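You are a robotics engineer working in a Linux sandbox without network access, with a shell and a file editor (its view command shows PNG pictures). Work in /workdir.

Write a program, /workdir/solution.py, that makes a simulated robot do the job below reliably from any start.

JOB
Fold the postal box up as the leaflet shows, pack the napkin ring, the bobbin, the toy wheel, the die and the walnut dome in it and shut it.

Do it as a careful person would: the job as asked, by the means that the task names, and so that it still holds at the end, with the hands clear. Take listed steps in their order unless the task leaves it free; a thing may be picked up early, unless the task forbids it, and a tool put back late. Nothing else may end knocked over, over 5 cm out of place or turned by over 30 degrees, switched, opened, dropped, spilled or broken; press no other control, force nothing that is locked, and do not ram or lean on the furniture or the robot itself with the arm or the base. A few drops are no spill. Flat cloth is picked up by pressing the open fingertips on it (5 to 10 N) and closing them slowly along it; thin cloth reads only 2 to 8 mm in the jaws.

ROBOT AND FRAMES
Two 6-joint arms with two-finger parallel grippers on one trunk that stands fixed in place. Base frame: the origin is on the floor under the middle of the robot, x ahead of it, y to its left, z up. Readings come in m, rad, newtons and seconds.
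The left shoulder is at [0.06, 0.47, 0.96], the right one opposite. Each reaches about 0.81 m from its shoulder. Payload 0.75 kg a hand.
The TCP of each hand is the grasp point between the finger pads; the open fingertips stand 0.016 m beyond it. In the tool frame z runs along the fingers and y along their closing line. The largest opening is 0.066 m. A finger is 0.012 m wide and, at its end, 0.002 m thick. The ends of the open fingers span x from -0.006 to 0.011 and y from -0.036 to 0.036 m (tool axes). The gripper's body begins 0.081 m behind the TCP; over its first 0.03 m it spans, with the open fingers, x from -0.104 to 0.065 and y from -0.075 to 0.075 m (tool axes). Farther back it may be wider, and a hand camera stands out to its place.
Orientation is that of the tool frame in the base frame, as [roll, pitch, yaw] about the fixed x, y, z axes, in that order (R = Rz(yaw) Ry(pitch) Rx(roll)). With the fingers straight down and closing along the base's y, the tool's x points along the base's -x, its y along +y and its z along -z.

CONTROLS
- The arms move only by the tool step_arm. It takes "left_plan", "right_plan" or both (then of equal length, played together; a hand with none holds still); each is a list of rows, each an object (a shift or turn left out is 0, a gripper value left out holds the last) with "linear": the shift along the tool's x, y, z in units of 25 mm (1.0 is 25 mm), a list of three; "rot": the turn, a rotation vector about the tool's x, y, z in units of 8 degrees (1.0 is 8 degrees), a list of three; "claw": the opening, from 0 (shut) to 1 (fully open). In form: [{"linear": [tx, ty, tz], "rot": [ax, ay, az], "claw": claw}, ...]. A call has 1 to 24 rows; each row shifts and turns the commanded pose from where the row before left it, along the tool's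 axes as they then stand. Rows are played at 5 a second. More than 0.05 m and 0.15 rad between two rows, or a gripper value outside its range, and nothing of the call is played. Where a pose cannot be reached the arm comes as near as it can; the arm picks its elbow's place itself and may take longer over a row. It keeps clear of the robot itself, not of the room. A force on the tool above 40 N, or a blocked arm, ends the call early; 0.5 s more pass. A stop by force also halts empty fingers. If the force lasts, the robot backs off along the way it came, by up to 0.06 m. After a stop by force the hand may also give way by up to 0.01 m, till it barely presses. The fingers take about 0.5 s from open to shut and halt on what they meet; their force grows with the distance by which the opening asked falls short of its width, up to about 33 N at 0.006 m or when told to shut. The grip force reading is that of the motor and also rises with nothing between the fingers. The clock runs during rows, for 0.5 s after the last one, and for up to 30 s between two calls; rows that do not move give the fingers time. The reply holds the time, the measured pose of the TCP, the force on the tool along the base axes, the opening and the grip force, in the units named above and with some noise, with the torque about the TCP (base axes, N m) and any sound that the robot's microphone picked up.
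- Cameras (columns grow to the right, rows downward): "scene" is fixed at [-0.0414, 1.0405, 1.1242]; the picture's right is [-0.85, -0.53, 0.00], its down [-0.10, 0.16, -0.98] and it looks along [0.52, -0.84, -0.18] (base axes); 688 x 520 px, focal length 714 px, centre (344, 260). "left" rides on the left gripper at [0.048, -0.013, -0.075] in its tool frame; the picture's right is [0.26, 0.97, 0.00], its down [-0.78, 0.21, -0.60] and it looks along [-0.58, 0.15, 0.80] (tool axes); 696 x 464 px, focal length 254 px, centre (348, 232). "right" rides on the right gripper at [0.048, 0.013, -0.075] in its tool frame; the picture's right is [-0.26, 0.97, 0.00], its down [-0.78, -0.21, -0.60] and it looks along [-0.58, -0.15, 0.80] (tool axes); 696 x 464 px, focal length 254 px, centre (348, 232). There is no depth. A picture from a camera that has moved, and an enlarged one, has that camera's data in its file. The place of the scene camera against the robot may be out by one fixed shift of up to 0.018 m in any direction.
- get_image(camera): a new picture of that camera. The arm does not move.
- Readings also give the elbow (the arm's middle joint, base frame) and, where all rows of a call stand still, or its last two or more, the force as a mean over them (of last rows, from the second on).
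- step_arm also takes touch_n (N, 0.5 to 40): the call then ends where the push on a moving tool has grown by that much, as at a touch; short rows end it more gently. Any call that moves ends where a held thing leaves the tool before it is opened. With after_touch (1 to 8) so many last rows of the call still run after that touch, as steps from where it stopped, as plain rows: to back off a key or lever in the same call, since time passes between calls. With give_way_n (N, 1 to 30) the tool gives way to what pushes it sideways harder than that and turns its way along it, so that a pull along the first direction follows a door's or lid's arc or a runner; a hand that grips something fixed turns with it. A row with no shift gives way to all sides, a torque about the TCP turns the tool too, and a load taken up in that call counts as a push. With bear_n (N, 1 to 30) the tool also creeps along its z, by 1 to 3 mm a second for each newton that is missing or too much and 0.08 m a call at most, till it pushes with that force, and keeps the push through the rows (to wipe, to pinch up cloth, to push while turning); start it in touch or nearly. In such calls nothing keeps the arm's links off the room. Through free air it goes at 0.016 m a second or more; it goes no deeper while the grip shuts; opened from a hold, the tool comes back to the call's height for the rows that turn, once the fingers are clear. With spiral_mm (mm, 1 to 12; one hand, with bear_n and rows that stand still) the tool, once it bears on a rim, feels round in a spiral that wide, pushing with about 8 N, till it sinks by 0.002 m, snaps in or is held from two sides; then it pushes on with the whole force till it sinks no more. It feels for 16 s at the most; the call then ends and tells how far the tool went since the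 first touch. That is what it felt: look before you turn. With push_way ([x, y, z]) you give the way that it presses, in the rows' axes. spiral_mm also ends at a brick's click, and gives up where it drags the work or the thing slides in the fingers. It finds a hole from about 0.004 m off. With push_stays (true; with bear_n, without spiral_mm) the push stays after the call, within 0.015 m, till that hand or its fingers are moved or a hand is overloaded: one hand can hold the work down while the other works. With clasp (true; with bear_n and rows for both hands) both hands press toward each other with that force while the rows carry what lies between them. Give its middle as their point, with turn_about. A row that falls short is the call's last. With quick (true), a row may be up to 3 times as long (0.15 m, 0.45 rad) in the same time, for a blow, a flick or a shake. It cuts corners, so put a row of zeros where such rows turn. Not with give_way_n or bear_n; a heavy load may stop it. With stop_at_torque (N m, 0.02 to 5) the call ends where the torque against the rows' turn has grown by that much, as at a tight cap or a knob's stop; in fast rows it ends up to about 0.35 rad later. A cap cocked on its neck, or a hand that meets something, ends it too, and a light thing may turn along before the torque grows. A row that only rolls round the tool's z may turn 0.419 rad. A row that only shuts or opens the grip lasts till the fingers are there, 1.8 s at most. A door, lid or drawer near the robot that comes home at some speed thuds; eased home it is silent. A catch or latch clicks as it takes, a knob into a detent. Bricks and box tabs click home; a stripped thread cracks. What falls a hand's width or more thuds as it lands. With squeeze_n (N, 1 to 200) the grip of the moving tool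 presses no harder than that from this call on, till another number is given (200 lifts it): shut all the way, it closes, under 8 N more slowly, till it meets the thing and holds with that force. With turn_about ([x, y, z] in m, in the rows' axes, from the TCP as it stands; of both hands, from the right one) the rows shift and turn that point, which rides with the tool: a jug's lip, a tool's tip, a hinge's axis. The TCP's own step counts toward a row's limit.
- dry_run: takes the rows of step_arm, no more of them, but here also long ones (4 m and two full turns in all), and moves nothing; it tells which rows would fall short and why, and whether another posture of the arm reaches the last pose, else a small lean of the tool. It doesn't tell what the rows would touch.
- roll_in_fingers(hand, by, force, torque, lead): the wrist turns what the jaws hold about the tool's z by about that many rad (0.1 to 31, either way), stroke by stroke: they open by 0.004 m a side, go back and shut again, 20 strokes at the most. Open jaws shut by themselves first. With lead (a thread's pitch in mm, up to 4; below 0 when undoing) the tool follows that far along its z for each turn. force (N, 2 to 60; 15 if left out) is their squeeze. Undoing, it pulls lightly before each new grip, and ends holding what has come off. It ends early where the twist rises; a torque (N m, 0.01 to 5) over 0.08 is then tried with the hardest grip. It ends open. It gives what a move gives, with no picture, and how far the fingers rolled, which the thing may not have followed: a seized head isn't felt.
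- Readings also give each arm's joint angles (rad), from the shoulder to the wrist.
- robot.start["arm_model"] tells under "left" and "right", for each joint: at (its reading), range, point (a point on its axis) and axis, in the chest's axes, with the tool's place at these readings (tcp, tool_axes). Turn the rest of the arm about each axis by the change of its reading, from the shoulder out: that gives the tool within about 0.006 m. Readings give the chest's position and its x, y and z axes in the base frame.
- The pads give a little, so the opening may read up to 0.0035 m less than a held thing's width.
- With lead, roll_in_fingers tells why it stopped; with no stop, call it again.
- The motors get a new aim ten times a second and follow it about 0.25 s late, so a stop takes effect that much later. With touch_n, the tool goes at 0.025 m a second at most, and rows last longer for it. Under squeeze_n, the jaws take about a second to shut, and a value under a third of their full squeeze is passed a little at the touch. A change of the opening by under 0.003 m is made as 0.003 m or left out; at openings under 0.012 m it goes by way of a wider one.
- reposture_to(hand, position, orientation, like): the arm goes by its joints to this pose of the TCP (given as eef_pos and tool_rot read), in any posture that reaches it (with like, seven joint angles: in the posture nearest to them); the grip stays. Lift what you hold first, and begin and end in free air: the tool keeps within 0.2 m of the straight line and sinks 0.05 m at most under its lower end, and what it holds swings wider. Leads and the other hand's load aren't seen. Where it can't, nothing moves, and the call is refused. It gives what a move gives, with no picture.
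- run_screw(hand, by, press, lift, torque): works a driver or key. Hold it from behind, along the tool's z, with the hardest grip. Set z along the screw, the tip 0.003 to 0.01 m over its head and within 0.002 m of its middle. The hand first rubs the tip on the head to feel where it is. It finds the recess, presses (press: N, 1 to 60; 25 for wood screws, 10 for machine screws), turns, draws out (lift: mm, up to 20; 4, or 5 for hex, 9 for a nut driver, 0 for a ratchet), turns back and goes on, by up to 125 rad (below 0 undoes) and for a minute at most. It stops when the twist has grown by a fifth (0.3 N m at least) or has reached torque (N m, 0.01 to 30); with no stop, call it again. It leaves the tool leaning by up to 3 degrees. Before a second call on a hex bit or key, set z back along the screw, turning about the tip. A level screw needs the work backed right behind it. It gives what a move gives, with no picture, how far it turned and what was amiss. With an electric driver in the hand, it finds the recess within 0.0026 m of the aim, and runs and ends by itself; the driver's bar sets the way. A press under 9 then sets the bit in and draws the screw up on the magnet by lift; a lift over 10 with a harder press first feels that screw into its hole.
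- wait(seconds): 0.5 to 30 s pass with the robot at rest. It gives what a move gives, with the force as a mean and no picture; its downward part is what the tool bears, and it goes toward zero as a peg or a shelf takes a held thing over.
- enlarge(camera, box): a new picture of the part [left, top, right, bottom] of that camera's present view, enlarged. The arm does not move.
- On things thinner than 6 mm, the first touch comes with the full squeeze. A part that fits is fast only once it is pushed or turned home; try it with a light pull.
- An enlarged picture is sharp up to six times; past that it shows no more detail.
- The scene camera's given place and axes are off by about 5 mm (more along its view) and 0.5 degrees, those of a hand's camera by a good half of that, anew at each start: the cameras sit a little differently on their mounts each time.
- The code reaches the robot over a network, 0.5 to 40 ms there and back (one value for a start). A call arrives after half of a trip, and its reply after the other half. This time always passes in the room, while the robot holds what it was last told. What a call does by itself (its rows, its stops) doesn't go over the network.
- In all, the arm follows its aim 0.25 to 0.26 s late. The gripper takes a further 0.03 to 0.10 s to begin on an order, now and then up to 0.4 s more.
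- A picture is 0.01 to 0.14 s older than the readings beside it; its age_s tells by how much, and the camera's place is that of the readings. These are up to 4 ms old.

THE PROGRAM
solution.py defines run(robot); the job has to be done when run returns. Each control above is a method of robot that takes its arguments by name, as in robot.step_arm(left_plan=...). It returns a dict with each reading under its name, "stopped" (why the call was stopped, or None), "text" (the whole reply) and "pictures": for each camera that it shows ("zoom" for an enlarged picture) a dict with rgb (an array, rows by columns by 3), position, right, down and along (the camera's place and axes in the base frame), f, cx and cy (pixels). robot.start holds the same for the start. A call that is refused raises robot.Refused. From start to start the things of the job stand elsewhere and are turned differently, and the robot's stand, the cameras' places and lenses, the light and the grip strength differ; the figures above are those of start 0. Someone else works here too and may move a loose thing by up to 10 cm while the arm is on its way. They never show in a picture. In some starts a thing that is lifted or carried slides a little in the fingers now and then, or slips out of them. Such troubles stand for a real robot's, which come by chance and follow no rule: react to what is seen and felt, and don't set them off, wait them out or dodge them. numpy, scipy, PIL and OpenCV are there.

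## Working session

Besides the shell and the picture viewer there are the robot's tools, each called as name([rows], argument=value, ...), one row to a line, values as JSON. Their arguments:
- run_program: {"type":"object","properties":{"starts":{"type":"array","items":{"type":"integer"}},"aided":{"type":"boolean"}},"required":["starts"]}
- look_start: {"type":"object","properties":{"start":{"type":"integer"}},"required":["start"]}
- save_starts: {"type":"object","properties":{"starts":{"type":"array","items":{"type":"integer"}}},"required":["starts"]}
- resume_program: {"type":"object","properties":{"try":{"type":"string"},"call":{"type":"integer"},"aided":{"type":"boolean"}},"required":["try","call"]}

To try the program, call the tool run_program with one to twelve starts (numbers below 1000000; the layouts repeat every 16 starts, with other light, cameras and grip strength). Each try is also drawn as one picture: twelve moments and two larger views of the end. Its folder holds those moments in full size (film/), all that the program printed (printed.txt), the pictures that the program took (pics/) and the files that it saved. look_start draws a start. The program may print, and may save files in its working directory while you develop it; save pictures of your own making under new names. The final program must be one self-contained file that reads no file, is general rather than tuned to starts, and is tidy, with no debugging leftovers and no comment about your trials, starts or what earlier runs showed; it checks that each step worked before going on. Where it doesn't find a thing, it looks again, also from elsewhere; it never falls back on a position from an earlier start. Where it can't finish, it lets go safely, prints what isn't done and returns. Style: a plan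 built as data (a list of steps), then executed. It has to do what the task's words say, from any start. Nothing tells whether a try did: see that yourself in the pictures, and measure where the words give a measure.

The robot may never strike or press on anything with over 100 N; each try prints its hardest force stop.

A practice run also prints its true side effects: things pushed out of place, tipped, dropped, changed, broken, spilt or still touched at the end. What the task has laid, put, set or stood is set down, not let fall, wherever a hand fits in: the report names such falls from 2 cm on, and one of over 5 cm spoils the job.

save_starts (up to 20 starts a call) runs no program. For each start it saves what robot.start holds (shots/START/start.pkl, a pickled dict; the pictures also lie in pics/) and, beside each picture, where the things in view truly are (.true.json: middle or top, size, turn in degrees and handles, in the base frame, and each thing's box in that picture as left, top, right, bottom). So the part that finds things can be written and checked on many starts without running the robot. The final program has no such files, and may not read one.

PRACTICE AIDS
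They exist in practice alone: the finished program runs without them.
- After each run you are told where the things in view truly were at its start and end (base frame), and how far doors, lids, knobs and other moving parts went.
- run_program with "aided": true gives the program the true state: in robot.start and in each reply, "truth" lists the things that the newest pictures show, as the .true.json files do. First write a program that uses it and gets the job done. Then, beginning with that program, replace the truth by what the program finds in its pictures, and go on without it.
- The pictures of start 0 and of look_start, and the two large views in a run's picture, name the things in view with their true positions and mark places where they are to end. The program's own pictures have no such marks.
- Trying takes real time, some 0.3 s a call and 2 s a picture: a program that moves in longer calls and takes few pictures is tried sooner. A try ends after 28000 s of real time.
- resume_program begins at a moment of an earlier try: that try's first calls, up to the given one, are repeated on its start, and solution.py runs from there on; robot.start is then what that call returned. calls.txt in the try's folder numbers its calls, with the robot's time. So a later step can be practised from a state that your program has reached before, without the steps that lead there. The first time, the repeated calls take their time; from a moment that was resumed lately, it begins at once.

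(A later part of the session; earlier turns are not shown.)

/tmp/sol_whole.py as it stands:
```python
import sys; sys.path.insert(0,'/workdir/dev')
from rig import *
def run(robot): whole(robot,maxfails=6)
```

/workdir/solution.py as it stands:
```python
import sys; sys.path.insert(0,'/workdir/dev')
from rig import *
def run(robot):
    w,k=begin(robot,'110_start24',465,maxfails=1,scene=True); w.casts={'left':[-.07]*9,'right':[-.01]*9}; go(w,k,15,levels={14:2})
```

```bash
cd /workdir && grep -n "^class \|^def " src/j_two.py && sed -n '/^class Lift/,$p' src/j_two.py
```

```text
6:def pins(spots, solids, for_fingers, sides=range(0, 360, 30), slant=0):
20:def take_places(world, way, pose, force):
32:def pin(world, way, force):
47:def unpin(world, way):
61:class Ear:
159:def front_profile(front, top, inner):
165:def wedging(jaws, tilt, opening, edge):
172:def wedge(world, arm, poses):
181:class Bend:
251:class Lock:
368:def lid_height(angles):
373:class Lift:
436:class Raise:
508:class Shut(Raise):
645:class Home:
class Lift:
    """Take the lid by its flap and lift it, pulled taut, till its end stays off the table."""

    tries = 5
    what = "lift the lid"
    panels = ["back wall", "lid", "lid flap"]
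    pull = 12

    def done(self, world):
        return lid_height(world.angles) > 32 and bend(world.angles, "back wall") > 6

    def result(self, angles):
        return {**angles, "back wall": 18 * DEG}

    @staticmethod
    def pose(angles, back, along, flip, lean, out=15.0, opening=0.0):
        """The hold on the flap: as the lid lies, or with the lid straight and the back wall at an angle."""
        E, t = panel_frames(angles if back is None else {**angles, "back wall": back * DEG, "lid": 0.0})["lid flap"]
        R = axes(E[:, 0], flip * E[:, 2]) @ turn(Y_ * lean * DEG)
        return E @ (-292.4 - out, along, 0) * MM + t - R @ TIP, R, opening * MM

    def ways(self, angles):
        solids, ways = panel_solids(angles, 8 * MM), []
        lifted_lid = panel_solids({**angles, "back wall": 60 * DEG, "lid": 0.0}, 8 * MM)
        holders = pins([(u, 0, 1.5) for u in (-55, -30, 0)], solids + lifted_lid, panel_solids(angles, 4 * MM))
        for holder in holders:                                  # far from the back wall, the base lifts with it
            holder.cost += 6 * (holder.support[0, 0] + 0.055)
        for top, along, flip, lean in product((60, 50), (0, 25, -25), (1, -1), (0, 12, -12, 24, -24)):
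            grip = along, flip, lean
            way = Way([self.pose(angles, None, *grip, 65, 30), *(self.pose(angles, b, *grip) for b in (None, 25, top)),
                       self.pose(angles, top / 2 - 3, *grip, 65, 30)],
                      (lean / 45) ** 2 + abs(along) / 200 + (60 - top) / 50, [(-0.08, 0, 0)], grip=grip, top=top)
            if way.room(solids) > 0:
                ways.append(way.held_by("back", holders))
        return ways

    def do(self, world, way):
        arm = world.arms[way.hand]

        def at(back, *more):
            return world.to_base(self.pose(world.angles, back, *way.grip, *more))

        take_places(world, way, at(None, 65, 30), 27)
        world.look(arm.hand, ["lid flap"])
        arm.move([at(None, 42, 30)], free=True)
        arm.move([at(None, 15, 30)], free=True)
        arm.grip(0, squeeze_n=200)
        note(world, arm, "grip", 2)
        if not 0.8 * MM < arm.width < 4.5 * MM:
            raise Failed("the flap is not in the fingers")
        rest, B = springs_back("back wall", way.top - 12), box_frame(world.place)[1]
        up = np.linspace(np.arcsin(lid_height(world.angles) / 206) / DEG, way.top, 16)[1:]
        for part, pull in ((up[:9], 9), (up[9:], self.pull), (np.linspace(way.top, rest, 7)[1:], 0)):
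            arm.play([(arm.joints_for(*at(back)[:2]), 0.0, 0, 0, B @ (-cos(back), 0, sin(back)) * pull) for back in part])
            note(world, arm, f"lid {part[-1]:.0f}", 2)
        arm.grip(30 * MM)
        arm.move([at(rest, 65, 30)], step=12 * MM)
        unpin(world, way.holders[0])
        world.angles, self.pull = {**world.angles, "back wall": rest * DEG}, min(self.pull + 3, 18)
        world.disturbed()
        world.inspect(arm.hand, self.panels)


class Raise:
    """Push the lid from behind with shut fingertips till the back wall stands."""

    tries = 5
    what = "raise the back wall"
    panels = ["back wall", "lid"]

    def done(self, world):
        return lid_height(world.angles) > 75 and bend(world.angles, "back wall") > 22

    def result(self, angles):
        return {**angles, "back wall": 34 * DEG, "lid": 0.0}

    @staticmethod
    def pose(back, lid, flip, side, lean, off=0.0):
        """The pose that holds the lid at these angles, or stays so many mm behind it."""
        E, t = panel_frames({"back wall": back * DEG, "lid": lid * DEG})["lid"]
        slope, inset = min(lean - (11.5 if flip < 0 else 20), 90 - back - lid), np.interp(back + lid, (100, 140), (28, 95))
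        at = E @ (-292.4, 0, -1.5) * MM + t + (inset * np.array([sin(slope), 0, -cos(slope)]) - off * X_) * MM
        R = turn(X_ * side * DEG) @ axes(leaning(lean * DEG, -X_), flip * Y_)
        return at - R @ (TIP - X_ * flip * 4.8 * MM), R, 6 * MM

    @staticmethod
    def course(angles):
        """The back wall's and the lid's angles along the way."""
        back, lid = bend(angles, "back wall"), bend(angles, "lid")
        return np.linspace((back, lid), (88, max(lid, 11) + 10 * (lid > 20)), int((88 - back) / 5) + 2)

    def swings(self, angles, course, leans):
        """The hand's figures, poses and cost for each way to push the lid along a course."""
        for hand in product((1, -1), (0, 15, -15, 28, -28), leans):
            first = self.pose(*course[0], *hand, 32)
            poses = [raised(first, 0.05), first, *(self.pose(*step, *hand) for step in course[::-4][::-1])]
            yield hand, poses, (hand[1] / 55) ** 2 + (hand[2] < leans[0]) * 0.15 + (hand[0] > 0) * 0.1

    @staticmethod
    def passed(angles, course):
        return [solid for back, lid in course[::-4]
                for solid in panel_solids({**angles, "back wall": back * DEG, "lid": lid * DEG}, 10 * MM)]

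    def ways(self, angles):
        course, solids = self.course(angles), panel_solids(angles, 6 * MM)
        holders = pins([(0, 0, 1.5), (25, 0, 1.5)], self.passed(angles, course), panel_solids(angles, 4 * MM))
        ways = [Way(poses, cost, [(-0.08, 0, 0), (0.08, 0, 0)], figures=hand)
                for hand, poses, cost in self.swings(angles, course, (34, 24))]
        return [way.held_by("back", holders) for way in ways if way.room(solids) > 0]

    def push(self, world, way):
        """Pin the box and push the lid along its course. Gives the hand's poses as a function, and the last angles."""
        arm = world.arms[way.hand]

        def at(step, off=0.0):
            return world.to_base(self.pose(*step, *way.figures, off))

        course = self.course(world.angles)
        take_places(world, way, raised(at(course[0], 32), 0.05), 22)
        arm.move([at(course[0], 32)], step=10 * MM, free=True)
        for part in np.array_split(course, 2):
            arm.move([at(step) for step in part], step=16 * MM, rest=0)
            note(world, arm, f"swing {part[-1].round()}", 2)
        return at, course[-1]

    def do(self, world, way):
        arm, (at, last) = world.arms[way.hand], self.push(world, way)
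        back = np.linspace(last, (42, 0), 9)[1:]
        arm.move([at(step) for step in back] + [at(back[-1], 15), raised(at(back[-1], 15), 0.05)], step=20 * MM)
        unpin(world, way.holders[0])
        world.angles = self.result(world.angles)
        world.disturbed()
        world.inspect(arm.hand, self.panels)


class Shut(Raise):
    """Lay the lid over, brace the box from behind, and tuck the flap in. Its spring is what holds the lid."""

    what = "shut the lid"
    LEVEL = np.linspace((88, 48), (88, 70), 6)[1:]              # the lid's way on once the box is no longer pinned

    def done(self, world):
        return lid_height(world.angles) < 76

    def result(self, angles):
        return {**angles, **dict.fromkeys(["back wall", "lid", "lid flap"], 90 * DEG)}

    @staticmethod
    def laid(angles):
        """Whether the lid has been laid over before. Pushed again, it would bring its wings down behind the ears."""
        return bend(angles, "lid") > 27

    def course(self, angles):
        rising = Raise.course(angles)
        if self.laid(angles):
            return rising * [1, 0] + [0, bend(angles, "lid")]
        return np.vstack([rising, np.linspace(rising[-1], (88, 48), 8)[1:]])

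    @staticmethod
    def bracing(flip, side, behind=0.0, up=0.0):
        """One fingertip on the table and the other at the back wall."""
        R = turn(X_ * side * DEG) @ axes(leaning(32 * DEG, -X_), flip * np.array([cos(32), 0, sin(32)]))
        at = np.array([-138.5 - behind, 0, up - 1.5 + 4.8 * abs(sin(side))]) * MM
        at[1] -= 0.056 * flip * R[1, 1]
        return at - R @ (TIP - Y_ * flip * 0.028), R, 0.056

    @staticmethod
    def tucking(flip, lean, slope, beyond, off=0.0, dip=22.6, opening=52):
        """One fingertip on the lid, which has this slope, and the other before the flap, so far beyond its crease."""
        E, t = panel_frames({"back wall": 88 * DEG, "lid": (92 - slope) * DEG})["lid"]
        R = axes(E @ (sin(dip), 0, cos(dip)), flip * E @ (-cos(dip), 0, sin(dip))) @ turn(Y_ * lean * DEG)
        at = E @ (-244.4 - beyond, 0, -1.5 - off - 4.8 * abs(sin(lean))) * MM + t
        return at - R @ (TIP - Y_ * flip * opening * MM / 2), R, opening * MM

    @staticmethod
    def landing(slope, off=0.0):
        """The figures for tucking with which the hand stands upright over the lid."""
        return slope, 30, off, slope + 0.6, np.interp(slope, (22, 45), (52, 66))

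    def ways(self, angles):
        course, solids, ways = self.course(angles), panel_solids(self.result(angles), 6 * MM), []
        holders = pins([(83.2, v, 44.5) for v in (0, 35, -35)], self.passed(angles, course),
                       panel_solids(angles, 4 * MM, FRONT + NAMES[1:7]))
        first = self.landing(92 - course[-1, 1] if self.laid(angles) else 22, 4)
        tuckers = [Way([raised(self.tucking(*hand, *first), 0.04),
                        *(self.tucking(*hand, *at) for at in ((17, -5), (9, -5), (0, -5, 0, -6, 66), (17, 29)))],
                       (hand[1] / 55) ** 2, [(0.08, 0, 0)], figures=hand)
                   for hand in product((1, -1), range(-30, 31, 10))]
        for (hand, poses, cost), flip in product(self.swings(angles, course, (32,)), (1, -1)):
            n, brace = len(poses), (flip, hand[1] * 0.7)
            poses = [*poses, self.pose(*self.LEVEL[-1], *hand), self.bracing(*brace, 15, 50), self.bracing(*brace)]
            if self.laid(angles):
                n, poses = 3, [self.bracing(*brace, 35, 50), self.bracing(*brace, 35), poses[-1]]
            way = Way(poses, cost, [(-0.14, 0, 0), (0.08, 0, 0)], figures=hand, brace=brace)
            if way.room(solids) > 0:
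                ways.append(way.held_by("back", holders, slice(n)).held_by("back", tuckers, slice(min(n, len(poses) - 1), None)))
        return ways

    def do(self, world, way):
        arm, (holder, tucker), laid = world.arms[way.hand], way.holders, self.laid(world.angles)

        def tucking(*figures):
            return world.to_base(self.tucking(*tucker.figures, *figures))

        if laid:
            take_places(world, way, world.to_base(way.pose(0)), 22)
            self.brace(world, arm, way, 35)
            unpin(world, holder)
        else:
            at, _ = self.push(world, way)
            unpin(world, holder)
            arm.move([at(step) for step in self.LEVEL], step=6 * MM)
            note(world, arm, "level", 2)
        world.angles = {**world.angles, "back wall": 88 * DEG, "lid": world.angles["lid"] if laid else 70 * DEG}
        world.disturbed(3 * MM, DEG)
        slope = 92 - bend(world.angles, "lid")
        world.travel(tucker.hand, raised(tucking(*self.landing(slope, 4)), 0.04))
        world.look(tucker.hand, ["lid", "lid flap"])
        arm.other.move([raised(tucking(*self.landing(slope, 4)), 0.01)], step=10 * MM, free=True)
        arm.other.move([*(tucking(*self.landing(s)) for s in np.linspace(slope, 22, 5)), tucking(17, 29)], step=6 * MM)
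        note(world, arm.other, "on lid", 2)
        world.angles["lid"] = 75 * DEG
        if not laid:
            (p, R), forwards = arm.pose(arm.goal), level(world.place[2])
            arm.move([(p + UP * 0.015 - forwards * 0.008, R), (p + UP * 0.03 - forwards * 0.07, R)], step=12 * MM)
            arm.swing(arm.joints_for(*world.to_base(self.bracing(*way.brace, 15, 50))[:2]), 0.056)
            self.brace(world, arm, way, 12)
        self.tuck(world, arm.other, tucking, tucker.figures[0])
        p, R = arm.pose()
        arm.move([(p + UP * 0.006, R), (p + UP * 0.07 - level(world.place[2]) * 0.03, R)], step=12 * MM)
        world.rest(arm.hand)
        p, R = arm.other.pose()
        arm.other.move([(p + UP * 0.02, R)], step=3 * MM)
        note(world, arm.other, "off", 2)
        arm.other.move([(p + UP * 0.05 + level(world.place[2]) * 0.02, R)], step=8 * MM)
        world.angles = self.result(world.angles)
        world.disturbed()
        world.inspect(tucker.hand, self.panels)

    def brace(self, world, arm, way, behind):
        def at(*figures):
            return world.to_base(self.bracing(*way.brace, *figures))

        arm.move([at(behind, 7)], step=10 * MM, free=True)
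        arm.settle(*at(behind - 10, 6)[:2], tries=1)
        arm.move([at(2, 6), at()], step=3 * MM, rest=0)
        arm.bear(at(), 24, -way.brace[0])
        note(world, arm, "braced", 2)
        world.place[:] += level(world.place[2]) * (world.point_in_box(arm.tip(way.brace[0]))[0] + 0.0895)

    @staticmethod
    def tuck(world, arm, at, finger):
        back = -level(world.place[2])
        for beyond, force in (((24, 18, 13), 1), ((9, 5), 4), ((1, -2), 6), ((-5,), 7)):
            arm.trace([at(17, b) for b in beyond], finger, back * force - UP * 1.5, most=9)
            note(world, arm, f"tuck {beyond[-1]}")
        arm.insist(at(17, -5), finger, back * 7 - UP * 1.5)
        note(world, arm, "tucked", 2)
        for slopes in ((15, 13, 11), (9,)):
            arm.trace([at(slope, -5) for slope in slopes], finger, back * 7 - UP * 1.5, most=9)
        arm.insist(at(9, -5), finger, back * 7 - UP * 1.5)
        note(world, arm, "entered", 2)
        arm.trim = np.zeros(6)
        arm.trace([at(9, -5, 0, dip, opening) for dip, opening in ((21, 56), (18, 61), (14, 66), (9, 66), (4, 66))],
                  -finger, -UP * 2, most=4)
        note(world, arm, "clear", 2)
        for slopes in ((7, 5, 3), (2, 1)):
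            arm.trace([at(slope, -5, 0, slope - 6, 66) for slope in slopes], -finger, -UP * 5, most=6)
        arm.insist(at(1, -5, 0, -5, 66), -finger, -UP * 5)
        note(world, arm, "home", 2)


class Home:
    """Press the lid down till it is flush with the walls."""

    tries = 5
    what = "press the lid home"
    panels = ["back wall", "lid"]

    def done(self, world):
        return lid_height(world.angles) < 49

    def result(self, angles):
        return {**angles, "back wall": 90 * DEG, "lid": 90 * DEG}

    def ways(self, angles):
        return pins([(40, v, 42.5) for v in (0, 25, -25)], panel_solids(angles, 8 * MM), ())

    def do(self, world, way):
        arm = world.arms[way.hand]
        world.travel(arm.hand, world.to_base(way.pose(0)))
        pose = world.to_base(way.pose(1))
        arm.settle(*raised(pose, 38 * MM)[:2], tries=1)
        for heights in (range(32, 7, -4), (6, 3, 0)):
            arm.trace([raised(pose, up * MM) for up in heights], 0, -UP * 4, most=6)
        arm.insist(pose, 0, -UP * 4)
        note(world, arm, "home", 2)
        arm.move([raised(pose, 0.02), raised(pose, 0.06)])
        world.angles = self.result(world.angles)
        world.disturbed(2 * MM, DEG)
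        world.inspect(arm.hand, self.panels)
```

```bash
cd /workdir && cat src/k_items.py && cat src/h_things.py
```

```text
# ---------------------------------------------------------------- carrying the things

GRIPS = {"napkin ring": (15, 7), "bobbin": (28, 10), "toy wheel": (12, 5), "die": (17, 7),
         "walnut dome": (10, 3)}                                # height of the hold and the tips' way past it, mm
LEANS = (0, 12, -12, 24, -24, 34, -34, 42, -42, 49, -49, 56, -56)
YAWS = np.arange(0, 360, 15) * DEG


def holding(name, at, lean, yaws, floor=TABLE):
    """Tool poses that hold a thing standing at a place, closing along each of the yaws."""
    R = box_frame(np.outer(yaws, UP))[1] @ axes(-UP, X_) @ turn(Y_ * lean * DEG)
    height, past = np.array(GRIPS[name]) * MM
    return np.asarray(at)[..., None, :2] @ np.eye(2, 3) + UP * (floor + height) + R @ (UP * past - TIP), R


def hovering(p, R):
    """Where the tool waits over a hold, with the thing in its camera's sight."""
    return p + UP * 0.04 - R[..., 2] * 0.025


def hold_scores(world, hand, name, at, lean, yaws, opening, floor=TABLE, card=True):
    """How well a hand can hold a thing at a place, at each yaw; 1 is ample."""
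    p, R = holding(name, at, lean, yaws, floor)
    p, R = np.stack([p, hovering(p, R)], 1), np.stack([R, R], 1)
    q = world.arms[hand].joints_for(p, R)
    score = np.minimum(joint_margin(q) / 0.12, 1.3)
    i = np.flatnonzero(score > 0)
    if len(i):
        solids = world.obstacles(hand, but=name, arms=False, thick=HALF * card)
        gaps = [distance(placed(BODY, p[i], R[i]), solids) / 0.02, distance(fingers_at(p[i], R[i], opening), solids) / 0.006,
                (distance(link_points(hand, q[i], p[i], R[i]), solids) - 0.035) / 0.02,
                (placed(CORNERS, p[i], R[i])[..., 2] - TABLE) / 0.02]
        score[i] = np.min([score[i], *(gap.min((1, 2)) for gap in gaps)], 0)
    return score * (1 - (lean / 72) ** 2)


def pick_yaws(world, name):
    """The ways in which the fingers may close on a thing, and how good each is. They set a die square by themselves."""
    if name != "die":
        return YAWS, 1
    askew = np.tile([0, 8, -8, 16, -16, 24, -24], 4)
    return world.items[name][2] + (np.repeat(range(0, 360, 90), 7) + askew) * DEG, 1 - (askew / 29) ** 2


def picks(world, name, card=True):
    """The scores and yaws of each hand and lean that can pick a thing up."""
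    found, (yaws, merit) = {}, pick_yaws(world, name)
    for hand, lean in product(HANDS, LEANS):
        opening = min(OPEN, ITEMS[name][0] * MM + 0.022)
        score = hold_scores(world, hand, name, world.items[name], lean, yaws, opening, card=card) * merit
        if score.max() > 0:
            found[hand, lean] = score, yaws
    return found


def transport(world, name, options, to, floor=TABLE):
    """The best (score, hand, lean, yaw at the thing, yaw at the place) to bring a thing to a place."""
    best = (0, None)
    for (hand, lean), (first, yaws) in options.items():
        if first.max() > best[0]:
            second = hold_scores(world, hand, name, to, lean, YAWS, ITEMS[name][0] * MM + 0.008, floor)
            arm = world.arms[hand]
            (pa, Ra), (pb, Rb) = holding(name, world.items[name], lean, yaws), holding(name, to, lean, YAWS)
            qa, qb = np.nan_to_num(arm.joints_for(pa, Ra)), np.nan_to_num(arm.joints_for(pb, Rb))
            far = 0.1 * np.abs(qa[:, None] - qb).max(2) + 0.02 * np.abs(qa - arm.goal).max(1)[:, None]
            score = np.minimum(first[:, None], second) / (1 + far)
            for i, j in zip(*np.unravel_index(np.argsort(-score, None)[:4], score.shape)):
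                if score[i, j] > best[0] and world.passage(hand, name, (pa[i], Ra[i]), (pb[j], Rb[j]), 0.05 * (floor > TABLE)):
                    best = score[i, j], hand, lean, yaws[i], YAWS[j]
    return best if best[1] else None


def set_down(world, arm, hold, sure=False):
    """Lower what a hand carries, open the fingers as far as there is room, and go up. Unless sure, feel for things under it."""
    name, (p, R) = arm.load[0], hold
    arm.move([raised(hold, 12 * MM)], free=True)
    arm.move([raised(hold, -MM)], step=3 * MM)
    arm.insist((*raised(hold, -MM), arm.opening), 0, np.zeros(3), within=4 * MM)
    if arm.pose()[0][2] > p[2] + 10 * MM and not sure:
        raise Failed(f"something is under the {name}")
    arm.load, solids = None, world.obstacles(arm.hand, name, arms=False, thick=HALF)
    roomy = [by for by in (0.02, 0.014) if distance(fingers_at(*arm.pose(), arm.width + by), solids).min() > 3 * MM]
    world.record(name, np.r_[(arm.tip() - R[:, 2] * GRIPS[name][1] * MM)[:2], np.arctan2(R[1, 1], R[0, 1])])
    arm.grip(min(OPEN, arm.width + max(roomy, default=0.009)), squeeze_n=200)
    arm.move([raised(hold, 0.035), (hovering(p, R), R)], step=10 * MM)
    note(world, arm, "left " + name, 2)


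def put_back(world, arm):
    """Take what a hand carries back the way it came, or failing that, set it down where it is."""
    (hold, *way), (p, R) = arm.load[2], arm.pose()
    k = np.argmin([np.linalg.norm((at - p)[:2]) + 0.03 * np.linalg.norm(turn_of(axes_at.T @ R)) for at, axes_at in way])
    try:
        arm.move([(np.r_[p[:2], way[k][0][2]], R)], step=8 * MM, rest=0)
        arm.move(way[k::-2] + way[:1], step=25 * MM, spin=8 * DEG, free=True)
    except Failed:
        hold = np.r_[arm.pose()[0][:2], hold[0][2]], arm.pose()[1]
    if arm.load:
        set_down(world, arm, hold, sure=True)


def carry(world, name, to, slot=None):
    """Bring a thing to a place on the table, or to a slot in the box. Gives the hand that did it."""
    width, floor = ITEMS[name][0] * MM, TABLE + 2 * HALF * (slot is not None)
    choice = transport(world, name, picks(world, name), to, floor)
    if choice is None:
        raise Failed(f"no hand can bring the {name} there")
    _, hand, lean, yaw, last_yaw = choice
    arm, was = world.arms[hand], world.items[name].copy()

    def hold_at(at, yaw, level_of=TABLE):
        return tuple(part[0] for part in holding(name, at, lean, [yaw], level_of))

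    world.rest(arm.other.hand)
    p, R = hold_at(was, yaw)
    world.travel(hand, (hovering(p, R), R, OPEN))
    spot(world, hand, name)
    at = world.items[name]
    if name == "die":
        askew, most = wrap(4 * (at[2] - yaw)) / 4, max(abs(wrap(4 * (was[2] - yaw))) / 4, 16 * DEG)
        yaw += askew - np.clip(askew, -most, most)
    hold = hold_at(at, yaw)
    way = world.passage(hand, name, hold, hold_at(to, last_yaw), 0.05 * (slot is not None), 6 * MM)
    if np.linalg.norm((at - was)[:2]) > 15 * MM or not way:
        raise Moved(f"the {name} has moved")
    arm.move([(*raised(hold, 0.03), min(OPEN, width + 0.022))], free=True)
    arm.move([hold], free=True)
    arm.grip(0, squeeze_n=18)
    note(world, arm, "took " + name, 2)
    if not width - 14 * MM < arm.width < width + 10 * MM:
        raise Failed(f"the {name} is not in the fingers")
    high = arm.pose()[0][2] - hold[0][2]
    way = [raised(pose, high) for pose in (hold, *way)]
    arm.load = name, arm.width, way
    try:
        arm.move(way[1:2], step=8 * MM, rest=0)
        arm.move(way[3::2], step=25 * MM, spin=8 * DEG, free=True)
        if slot is not None:
            heading, up = world.place[2], arm.tip()[2] - TABLE - GRIPS[name][0] * MM
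            world.look(hand, held=[body + UP * up for body in item_bodies(name, arm.tip())])
            to, last_yaw = world.to_base((np.r_[slot, 0], np.eye(3)))[0], last_yaw + world.place[2] - heading
        set_down(world, arm, hold_at(to, last_yaw, floor + high))
    except Failed:
        if name in world.items and not arm.load:                # it has slipped out here
            world.items[name] = np.r_[arm.tip()[:2], 0]
        raise
    return hand


class Pack:
    """Set a thing down in the box. The things stand like the five on a die, so the fingers fit between them."""

    tries, panels = 8, ()
    SLOTS = {"napkin ring": (-38, -34), "bobbin": (-3, 0), "toy wheel": (-38, 34), "die": (32, -34), "walnut dome": (32, 34)}

    def __init__(self, name):
        self.name, self.what, self.slot = name, f"pack the {name}", np.array(self.SLOTS[name]) * MM
        self.known, self.relays = {}, list(product(HANDS, HANDS))   # which hand may leave the thing for which

    def done(self, world):
        return self.name in world.packed

    def result(self, angles):
        return angles

    def ways(self, angles):
        before = list(self.SLOTS.items())[:list(ITEMS).index(self.name)]
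        walls, ways = panel_solids(angles, 2.5 * MM), []
        others = walls + [item_solid(name, np.array(slot) * MM, HALF) for name, slot in before]
        for lean in LEANS:
            for pose in zip(*holding(self.name, self.slot, lean, YAWS[::2], HALF), [(ITEMS[self.name][0] + 8) * MM] * 12):
                ways.append(Way([raised(pose, 0.06), pose], (lean / 70) ** 2, [(*self.slot, 0)], lean=lean))
        return [way for way in ways if way.room(walls) > 6 * MM and way.room((), others) > MM]

    def fetching(self, world, angles, places):
        """For each hand and lean, how well the thing can be picked up with the box at each place."""
        (t, B), walls, scores = box_frame(places), panel_solids(angles, HALF), {}
        near = np.flatnonzero(np.linalg.norm(places[:, :2] - world.items[self.name][:2], axis=1) < 0.34)
        for key, (score, yaws) in picks(world, self.name, card=False).items():
            best = np.argsort(-score)[:8]
            p, R = holding(self.name, world.items[self.name], key[1], yaws[best])
            pts = np.concatenate([placed(CORNERS, p, R), fingers_at(p, R, OPEN)[:, FINGER_CORNERS]], 1)
            gaps = distance((pts[:, None] - t[near, None]) @ B[near], walls).min(2)
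            scores[key] = np.full(len(places), score.max())
            scores[key][near] = np.minimum(score[best, None], gaps / 0.02 - 0.3).max(0)
        return scores

    def scores(self, world, ways, angles, places):
        """How well the thing can be packed with the box at each place: in one go, or by taking it anew on the way."""
        def put():
            return {(hand, lean): np.max([fitness(way, hand, places, world, world.fixed) for way in ways if way.lean == lean], 0)
                    for hand in HANDS for lean in {way.lean for way in ways}}

        puts = remembered(self.known, (places,), put)
        takes = remembered(self.known, (places, *world.items.values()), lambda: self.fetching(world, angles, places))
        none = [np.full(len(places), -1.0)]
        anew = [0.6 * np.minimum(np.max([takes[key] for key in takes if key[0] == first] + none, 0),
                                 np.max([puts[key] for key in puts if key[0] == second and abs(key[1]) < 30] + none, 0))
                for first, second in self.relays]
        return np.max([np.minimum(takes[key], puts[key]) for key in takes if key in puts] + anew + none, 0)

    def do(self, world, way, planner):
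        others = [at[:2] for at in world.packed.values()] + [(1, 1)]
        slots = np.array([self.SLOTS[self.name], *self.SLOTS.values(), *product(range(-50, 41, 5), range(-45, 46, 5))]) * MM
        slot = slots[np.minimum(cKDTree(others).query(slots)[0], 0.044).argmax()]
        to = world.to_base((np.r_[slot, 0], np.eye(3)))[0]
        if (transport(world, self.name, picks(world, self.name), to, TABLE + 2 * HALF) or [0])[0] < ENOUGH / 2:
            if not planner.bring_nearer(self.name, to):
                self.relays = [(hand, hand) for hand in HANDS] * (len(self.relays) > 2)
        hand = carry(world, self.name, to, slot)
        note_packed(world, hand, self.name)


# ---------------------------------------------------------------- finding the things

PROFILES = {"napkin ring": [((16, 0), (19, 0), (21, 9), (21, 19), (19, 28), (16, 28))],     # radius and height, mm
            "bobbin": [((17, 0), (17, 3)), ((11, 0), (11, 32)), ((17, 29), (17, 32))],
            "toy wheel": [((20.5, 0), (20.5, 16)), ((8, 0), (8, 20))],
            "die": [((21, 0), (21, 30))],
            "walnut dome": [((20, 0), (20, 12), (16, 21), (10, 28))]}
LOOKS = {"napkin ring": (-0.6, 0.24, -1.5), "bobbin": (-0.04, 0.57, -0.14), "toy wheel": (0.22, 0.2, -0.1),
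         "die": (0.22, 0.16, 0), "walnut dome": (-0.24, 0.3, -0.1)}                         # as Search.looks gives them


def circle(step, start=0.0):
    return np.array([level(start + a * DEG) for a in range(0, 361, step)])


def item_bodies(name, at, floor=TABLE):
    """A thing's convex parts."""
    rim = circle(90, at[2] + np.pi / 4) if name == "die" else circle(20)
    arcs = [rim[k:k + 3] for k in range(0, 18, 2)] if name == "napkin ring" else [rim]
    return [np.vstack([(arc * radius + UP * height) * MM for radius, height in part]) + np.r_[at[:2], floor]
            for part in PROFILES[name] for arc in arcs]


class Search:
    """A hand's picture, prepared for finding the named things on the table or on the card."""

    def __init__(self, world, hand, view, names, q=None):
        arm, self.world, self.view = world.arms[hand], world, view
        self.camera, corners = world.camera(hand, arm.pose(q)), np.array(list(product((-1, 1), repeat=3)))
        solids = world.fixed + world.other_arm(hand) * (q is None)
        known = [np.maximum(c + corners * half @ R.T, (-9, -9, TABLE)) for c, R, half, _ in solids]
        for name, at in {**world.items, **world.contents()}.items():
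            known += item_bodies(name, at) * (name not in names)
        card = view.mask(*world.to_box(self.camera), world.angles, 1)
        known = grown(view.drawn(*self.camera, known), 4) | grown(card, 4) & grown(1 - card, 4)
        known |= grown(finger_mask(view, arm, arm.width if q is None else OPEN), 12)
        known[:8] = known[-8:] = known[:, :8] = known[:, -8:] = 1
        foreign, plain = ramp(view.warmth, -0.3, -0.05), (card > known) & (view.warmth > 0.3)
        if plain.any():
            red = np.log(cv2.GaussianBlur(view.pic["rgb"].astype("f4"), (0, 0), 1.5) + 4) @ np.float32([1, -1.6, 0.6])
            red, pale = red - np.median(red[plain]), np.percentile(view.warmth[plain], 30) - view.warmth
            glow = ramp(view.light / np.median(view.light[plain]), 1.1, 1.3) * ramp(-pale, 0.08, 0.14)
            foreign = np.where(card, np.max([ramp(red, 0.04, 0.08), ramp(pale, 0.05, 0.11), glow], 0), foreign)
        self.evidence = (2 * foreign - 1) * (1 - known)

    def window(self, name, at):
        """The part of the picture round a thing, with the thing's silhouette and a band round it."""
        mask = self.view.drawn(*self.camera, item_bodies(name, at))
        x, y, width, height = cv2.boundingRect(mask)
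        band = max(2, (width + height) // 18)
        part = np.s_[max(y - band, 0):y + height + band, max(x - band, 0):x + width + band]
        return part, mask[part] > 0, grown(mask[part], band) > mask[part]

    def score(self, name, at):
        part, mask, band = self.window(name, at)
        return (self.evidence[part][mask].sum() - self.evidence[part][band].sum()) / max(mask.sum() + band.sum(), 60)

    def fit(self, name, at, steps=(6, 3, 1.5, 0.7)):
        """The place near another where a thing's silhouette fits best, and how well (up to 1)."""
        turns = np.arange(0, 90 if name == "die" else 1, 15) * DEG
        best = max((self.score(name, np.r_[at[:2], yaw]), *at[:2], yaw) for yaw in turns)
        moves = np.diag([MM, MM, 2.5 * DEG])[:2 + (name == "die")]
        for step in steps:
            for _ in range(4):
                best, last = max(best, *((self.score(name, to), *to) for to in best[1:] + step * np.r_[moves, -moves])), best
                if best == last:
                    break
        return best[0], np.array(best[1:])

    def looks(self, name, at):
        """A thing's brightness against the table's, its warmth, and the brightness of its top's middle against the rest."""
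        part, mask, band = self.window(name, at)
        light, warmth, known = np.log(self.view.light[part] + 4), self.view.warmth[part], self.evidence[part] != 0
        top = self.view.drawn(*self.camera, [np.r_[at[:2], TABLE + ITEMS[name][1] * MM] + 8 * MM * circle(60)])[part] > 0
        own = np.percentile(light[mask & known], 75)
        return own - np.percentile(light[band], 80), np.median(warmth[mask & known]), np.median(light[top]) - own if top.any() else 0

    def judge(self, names, near):
        """For each name: how badly it suits the blob at a place, how well its silhouette fits, and where."""
        fits = [(name, *self.fit(name, near, (6, 3, 1.5))) for name in names]
        unlike = [np.subtract(self.looks(name, at), LOOKS[name]) ** 2 @ (12, 70, 4) if score > 0.3 else 9 for name, score, at in fits]
        return [(25 * (1 - score) + min(cost, 9), score, at) for cost, (_, score, at) in zip(unlike, fits)]

    def sightings(self, names):
        """What is made of each blob."""
        plane = on_table(self.view, self.camera[0] - UP * 0.014, self.camera[1], self.evidence)[0]
        free = (distance(GRID, [self.world.table]) < -0.008) & (distance(GRID + UP * 0.014, self.world.fixed) > 0.008)
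        for _ in range(len(ITEMS) + 3):
            score, at, _ = best_spot(plane, [(0, shape([circle(20) * 0.02]))], free)
            if score < 0.3:
                break
            free &= np.linalg.norm(GRID[..., :2] - at, axis=2) > 0.03
            yield self.judge(names, at)


def identify(world, names, sightings, least=0.55):
    """Give the things the sightings that suit them best. Gives the names that are left without a good one."""
    blobs = []
    for best, sighting in sorted(((min(fits, key=lambda fit: fit[0]), fits) for fits in sightings), key=lambda both: both[0][0]):
        if all(np.linalg.norm((best[2] - at)[:2]) > 0.03 for at, _ in blobs):
            blobs.append((best[2], sighting))
    costs = np.array([[fit[0] for fit in sighting] for _, sighting in blobs]).reshape(-1, len(names))
    fits = {names[j]: blobs[i][1][j] for i, j in zip(*linear_sum_assignment(costs))}
    note_items(world, fits)
    world.items.update({name: at for name, (_, score, at) in fits.items() if score > least})
    return [name for name in names if name not in fits or fits[name][1] <= least]


def find_items(world, names, near=None):
    """Look for these things round where they were last seen, or else near a place, and then all over the table."""
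    pts = GRID[::8, ::8].reshape(-1, 3)
    pts = pts[(distance(pts, [world.table]) < -0.01) & (distance(pts + UP * 0.02, world.fixed) > 0.01)]
    unseen, sightings, missing = np.ones(len(pts)), [], names
    for attempt, least in enumerate((0.72, 0.66, 0.6, 0.55, 0.5, 0.45, 0.45)):
        last = np.array([world.items.get(name, near)[:2] for name in missing])
        hands = sorted(HANDS, key=lambda hand: np.linalg.norm(shoulder(hand)[:2] - last.mean(0)) + 0.1 * (hand == "left"))
        hand, apart = hands[attempt % 3 == 2], np.linalg.norm(pts[:, None, :2] - last, axis=2)
        world.rest(world.arms[hand].other.hand)
        worth = unseen * np.exp(-apart / (0.04 + 0.025 * attempt)).sum(1)
        view, shows = overlook(world, hand, pts, worth, 0.28 + 0.02 * attempt, TABLE + 0.13)
        unseen *= 1 - 0.85 * shows
        if view:
            world.match(hand, view, searches=())
            sightings += Search(world, hand, view, names).sightings(names)
        missing = identify(world, names, sightings, least)
        if not missing:
            break
    for name in names:
        if name in world.items:
            world.record(name, world.items[name])
        if name in missing and name not in world.packed:
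            raise Failed(f"the {name} is not to be seen")


def spot(world, hand, name):
    """Measure a thing's place from close by. If it is gone, or is another thing, find all anew."""
    was, names = world.items[name], list(world.items)
    search = Search(world, hand, View(world.picture(hand)), [name])
    score, at = search.fit(name, was)
    costs = {other: fit[0] for other, fit in zip(names, search.judge(names, at))}
    note_spot(world, name, score, at, costs)
    if score > 0.55 and costs[name] < min(costs.values()) + 3:
        world.items[name] = at
    else:
        find_items(world, names)
        raise Moved(f"the {name} was not where it had been seen")


def survey(world):
    """Find everything, and with that the errors of both arms."""
    views, names = first_looks(world), list(ITEMS)
    for hand in (views[-1][0], world.arms[views[-1][0]].other.hand, None):
        world.items = {}
        find_room(world, views)
        identify(world, names, [fits for by, q, view in views for fits in Search(world, by, view, names, q).sightings(names)])
        if hand:
            world.rest(world.arms[hand].other.hand)
            world.inspect(hand)
    find_items(world, names, world.to_base((X_ * 0.3, np.eye(3)))[0])
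```

```bash
cd /workdir && ls dev src && cat dev/build.py && cat dev/sol_whole.py && grep -n "def note_packed" -A22 dev/*.py | head -60
```

```text
dev:
__pycache__
at.py
att.py
base.py
build.py
cal1.pkl
cal1.py
cal2.py
cal3.py
card.py
dry.py
dryall.sh
ed.py
env1.py
exp.py
fake.py
fing1.py
fl.py
gap.py
geo1.py
geo2.py
geo3.py
id.py
id2.py
id3.py
jl.py
jl2.py
lagfit.py
lagkf.py
lg.py
lib.py
mont.py
mount.py
o.sh
ov.sh
plot.py
prim.py
prim2.py
prim3.py
prim4.py
prim5.py
prim6.py
prim7.py
prim8.py
pry.py
recal.py
reg.py
reg2.py
rig.py
s.sh
sc2.py
selfcol.py
shots.py
show.sh
sol_whole.py
st.sh
stand.py
true_poses.npy
views.py
vis.py

src:
a_math.py
b_card.py
c_vision.py
d_arm.py
e_space.py
f_world.py
g_survey.py
h_things.py
i_fold.py
j_two.py
k_items.py
l_plan.py
m_run.py
"""concatenate src into one file without the logging calls"""
import glob,re,ast,sys
text=''.join(open(f).read() for f in sorted(glob.glob('/workdir/src/*.py')))
text=text.replace('measure(self, hand, free, options[0][0])','self.match(hand, View(self.picture(hand)), free)')
lines=text.split('\n'); drop=set()
for node in ast.walk(ast.parse(text)):
    if isinstance(node,ast.Expr) and isinstance(node.value,ast.Call) and isinstance(node.value.func,ast.Name) and node.value.func.id in('note','report','seen','note_room','note_items','note_spot','note_trouble','note_packed'):
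        drop|=set(range(node.lineno-1,node.end_lineno))
text='\n'.join(l for i,l in enumerate(lines) if i not in drop)
tree=ast.parse(text)
assert not re.search(r'\b(note\w*|report|seen|measure)\(',text)
open(sys.argv[1] if len(sys.argv)>1 else '/workdir/solution.py','w').write(text)
print(len(text.split('\n')),'lines; longest',max(map(len,text.split('\n'))))
import sys; sys.path.insert(0,'/workdir/dev')
from rig import *
def run(robot): whole(robot,maxfails=14)
dev/rig.py:72:def note_packed(w,hand,name):
dev/rig.py-73-    was=w.contents().get(name)
dev/rig.py-74-    if was is None: print('  NOT BOXED',name); return
dev/rig.py-75-    s=Search(w,hand,View(w.picture(hand)),[name]); score,at=s.fit(name,was); SHOTS[-1]['name']=name
dev/rig.py-76-    print(f'  {w.robot.n} packed {name} {score:.2f} moved {((at-was)[:2]/MM).round(1)} err {item_error(w,name,at)}')
dev/rig.py-77-lib.note_packed=note_packed
dev/rig.py-78-_stock=take_stock
dev/rig.py-79-def counted_stock(w,step):
dev/rig.py-80-    OPT['fails']=OPT.get('fails',0)+1
dev/rig.py-81-    if OPT['fails']>OPT.get('maxfails',2): raise SystemExit
dev/rig.py-82-    _stock(w,step)
dev/rig.py-83-def note_trouble(w,e):
dev/rig.py-84-    if not isinstance(e,(Failed,w.robot.Refused)): print('BUG'); traceback.print_exc(file=sys.stdout,limit=-3,chain=False)
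dev/rig.py-85-lib.note_trouble=note_trouble; lib.take_stock=counted_stock; lib.note_room=note_room; lib.note_items=note_items; lib.note_spot=note_spot
dev/rig.py-86-lib.note=note; lib.report=report; lib.seen=seen; lib.measure=measure
dev/rig.py-87-def state(w,k):
dev/rig.py-88-    d={k:v for k,v in w.__dict__.items() if k not in('robot','arms')}
dev/rig.py-89-    return pickle.dumps((d,{h:{k:v for k,v in a.__dict__.items() if k not in('robot','errors','view','other')} for h,a in w.arms.items()},LAST,TRUE,k))
dev/rig.py-90-def mark(w,k,extra=''):
dev/rig.py-91-    open(f'mark{w.robot.n}.pkl','wb').write(state(w,k)); print('MARK',w.robot.n,f'{w.robot.clock:.0f}s {time.time()-OPT["t0"]:.0f}s  [{k}]',extra); done()
dev/rig.py-92-def begin(robot,run=None,call=0,**opt):
dev/rig.py-93-    sys.stdout=open('out.txt','w',buffering=1); OPT.update(opt,t0=time.time())
dev/rig.py-94-    w=World(Counted(robot,call)); k=0; OPT['w']=w
```

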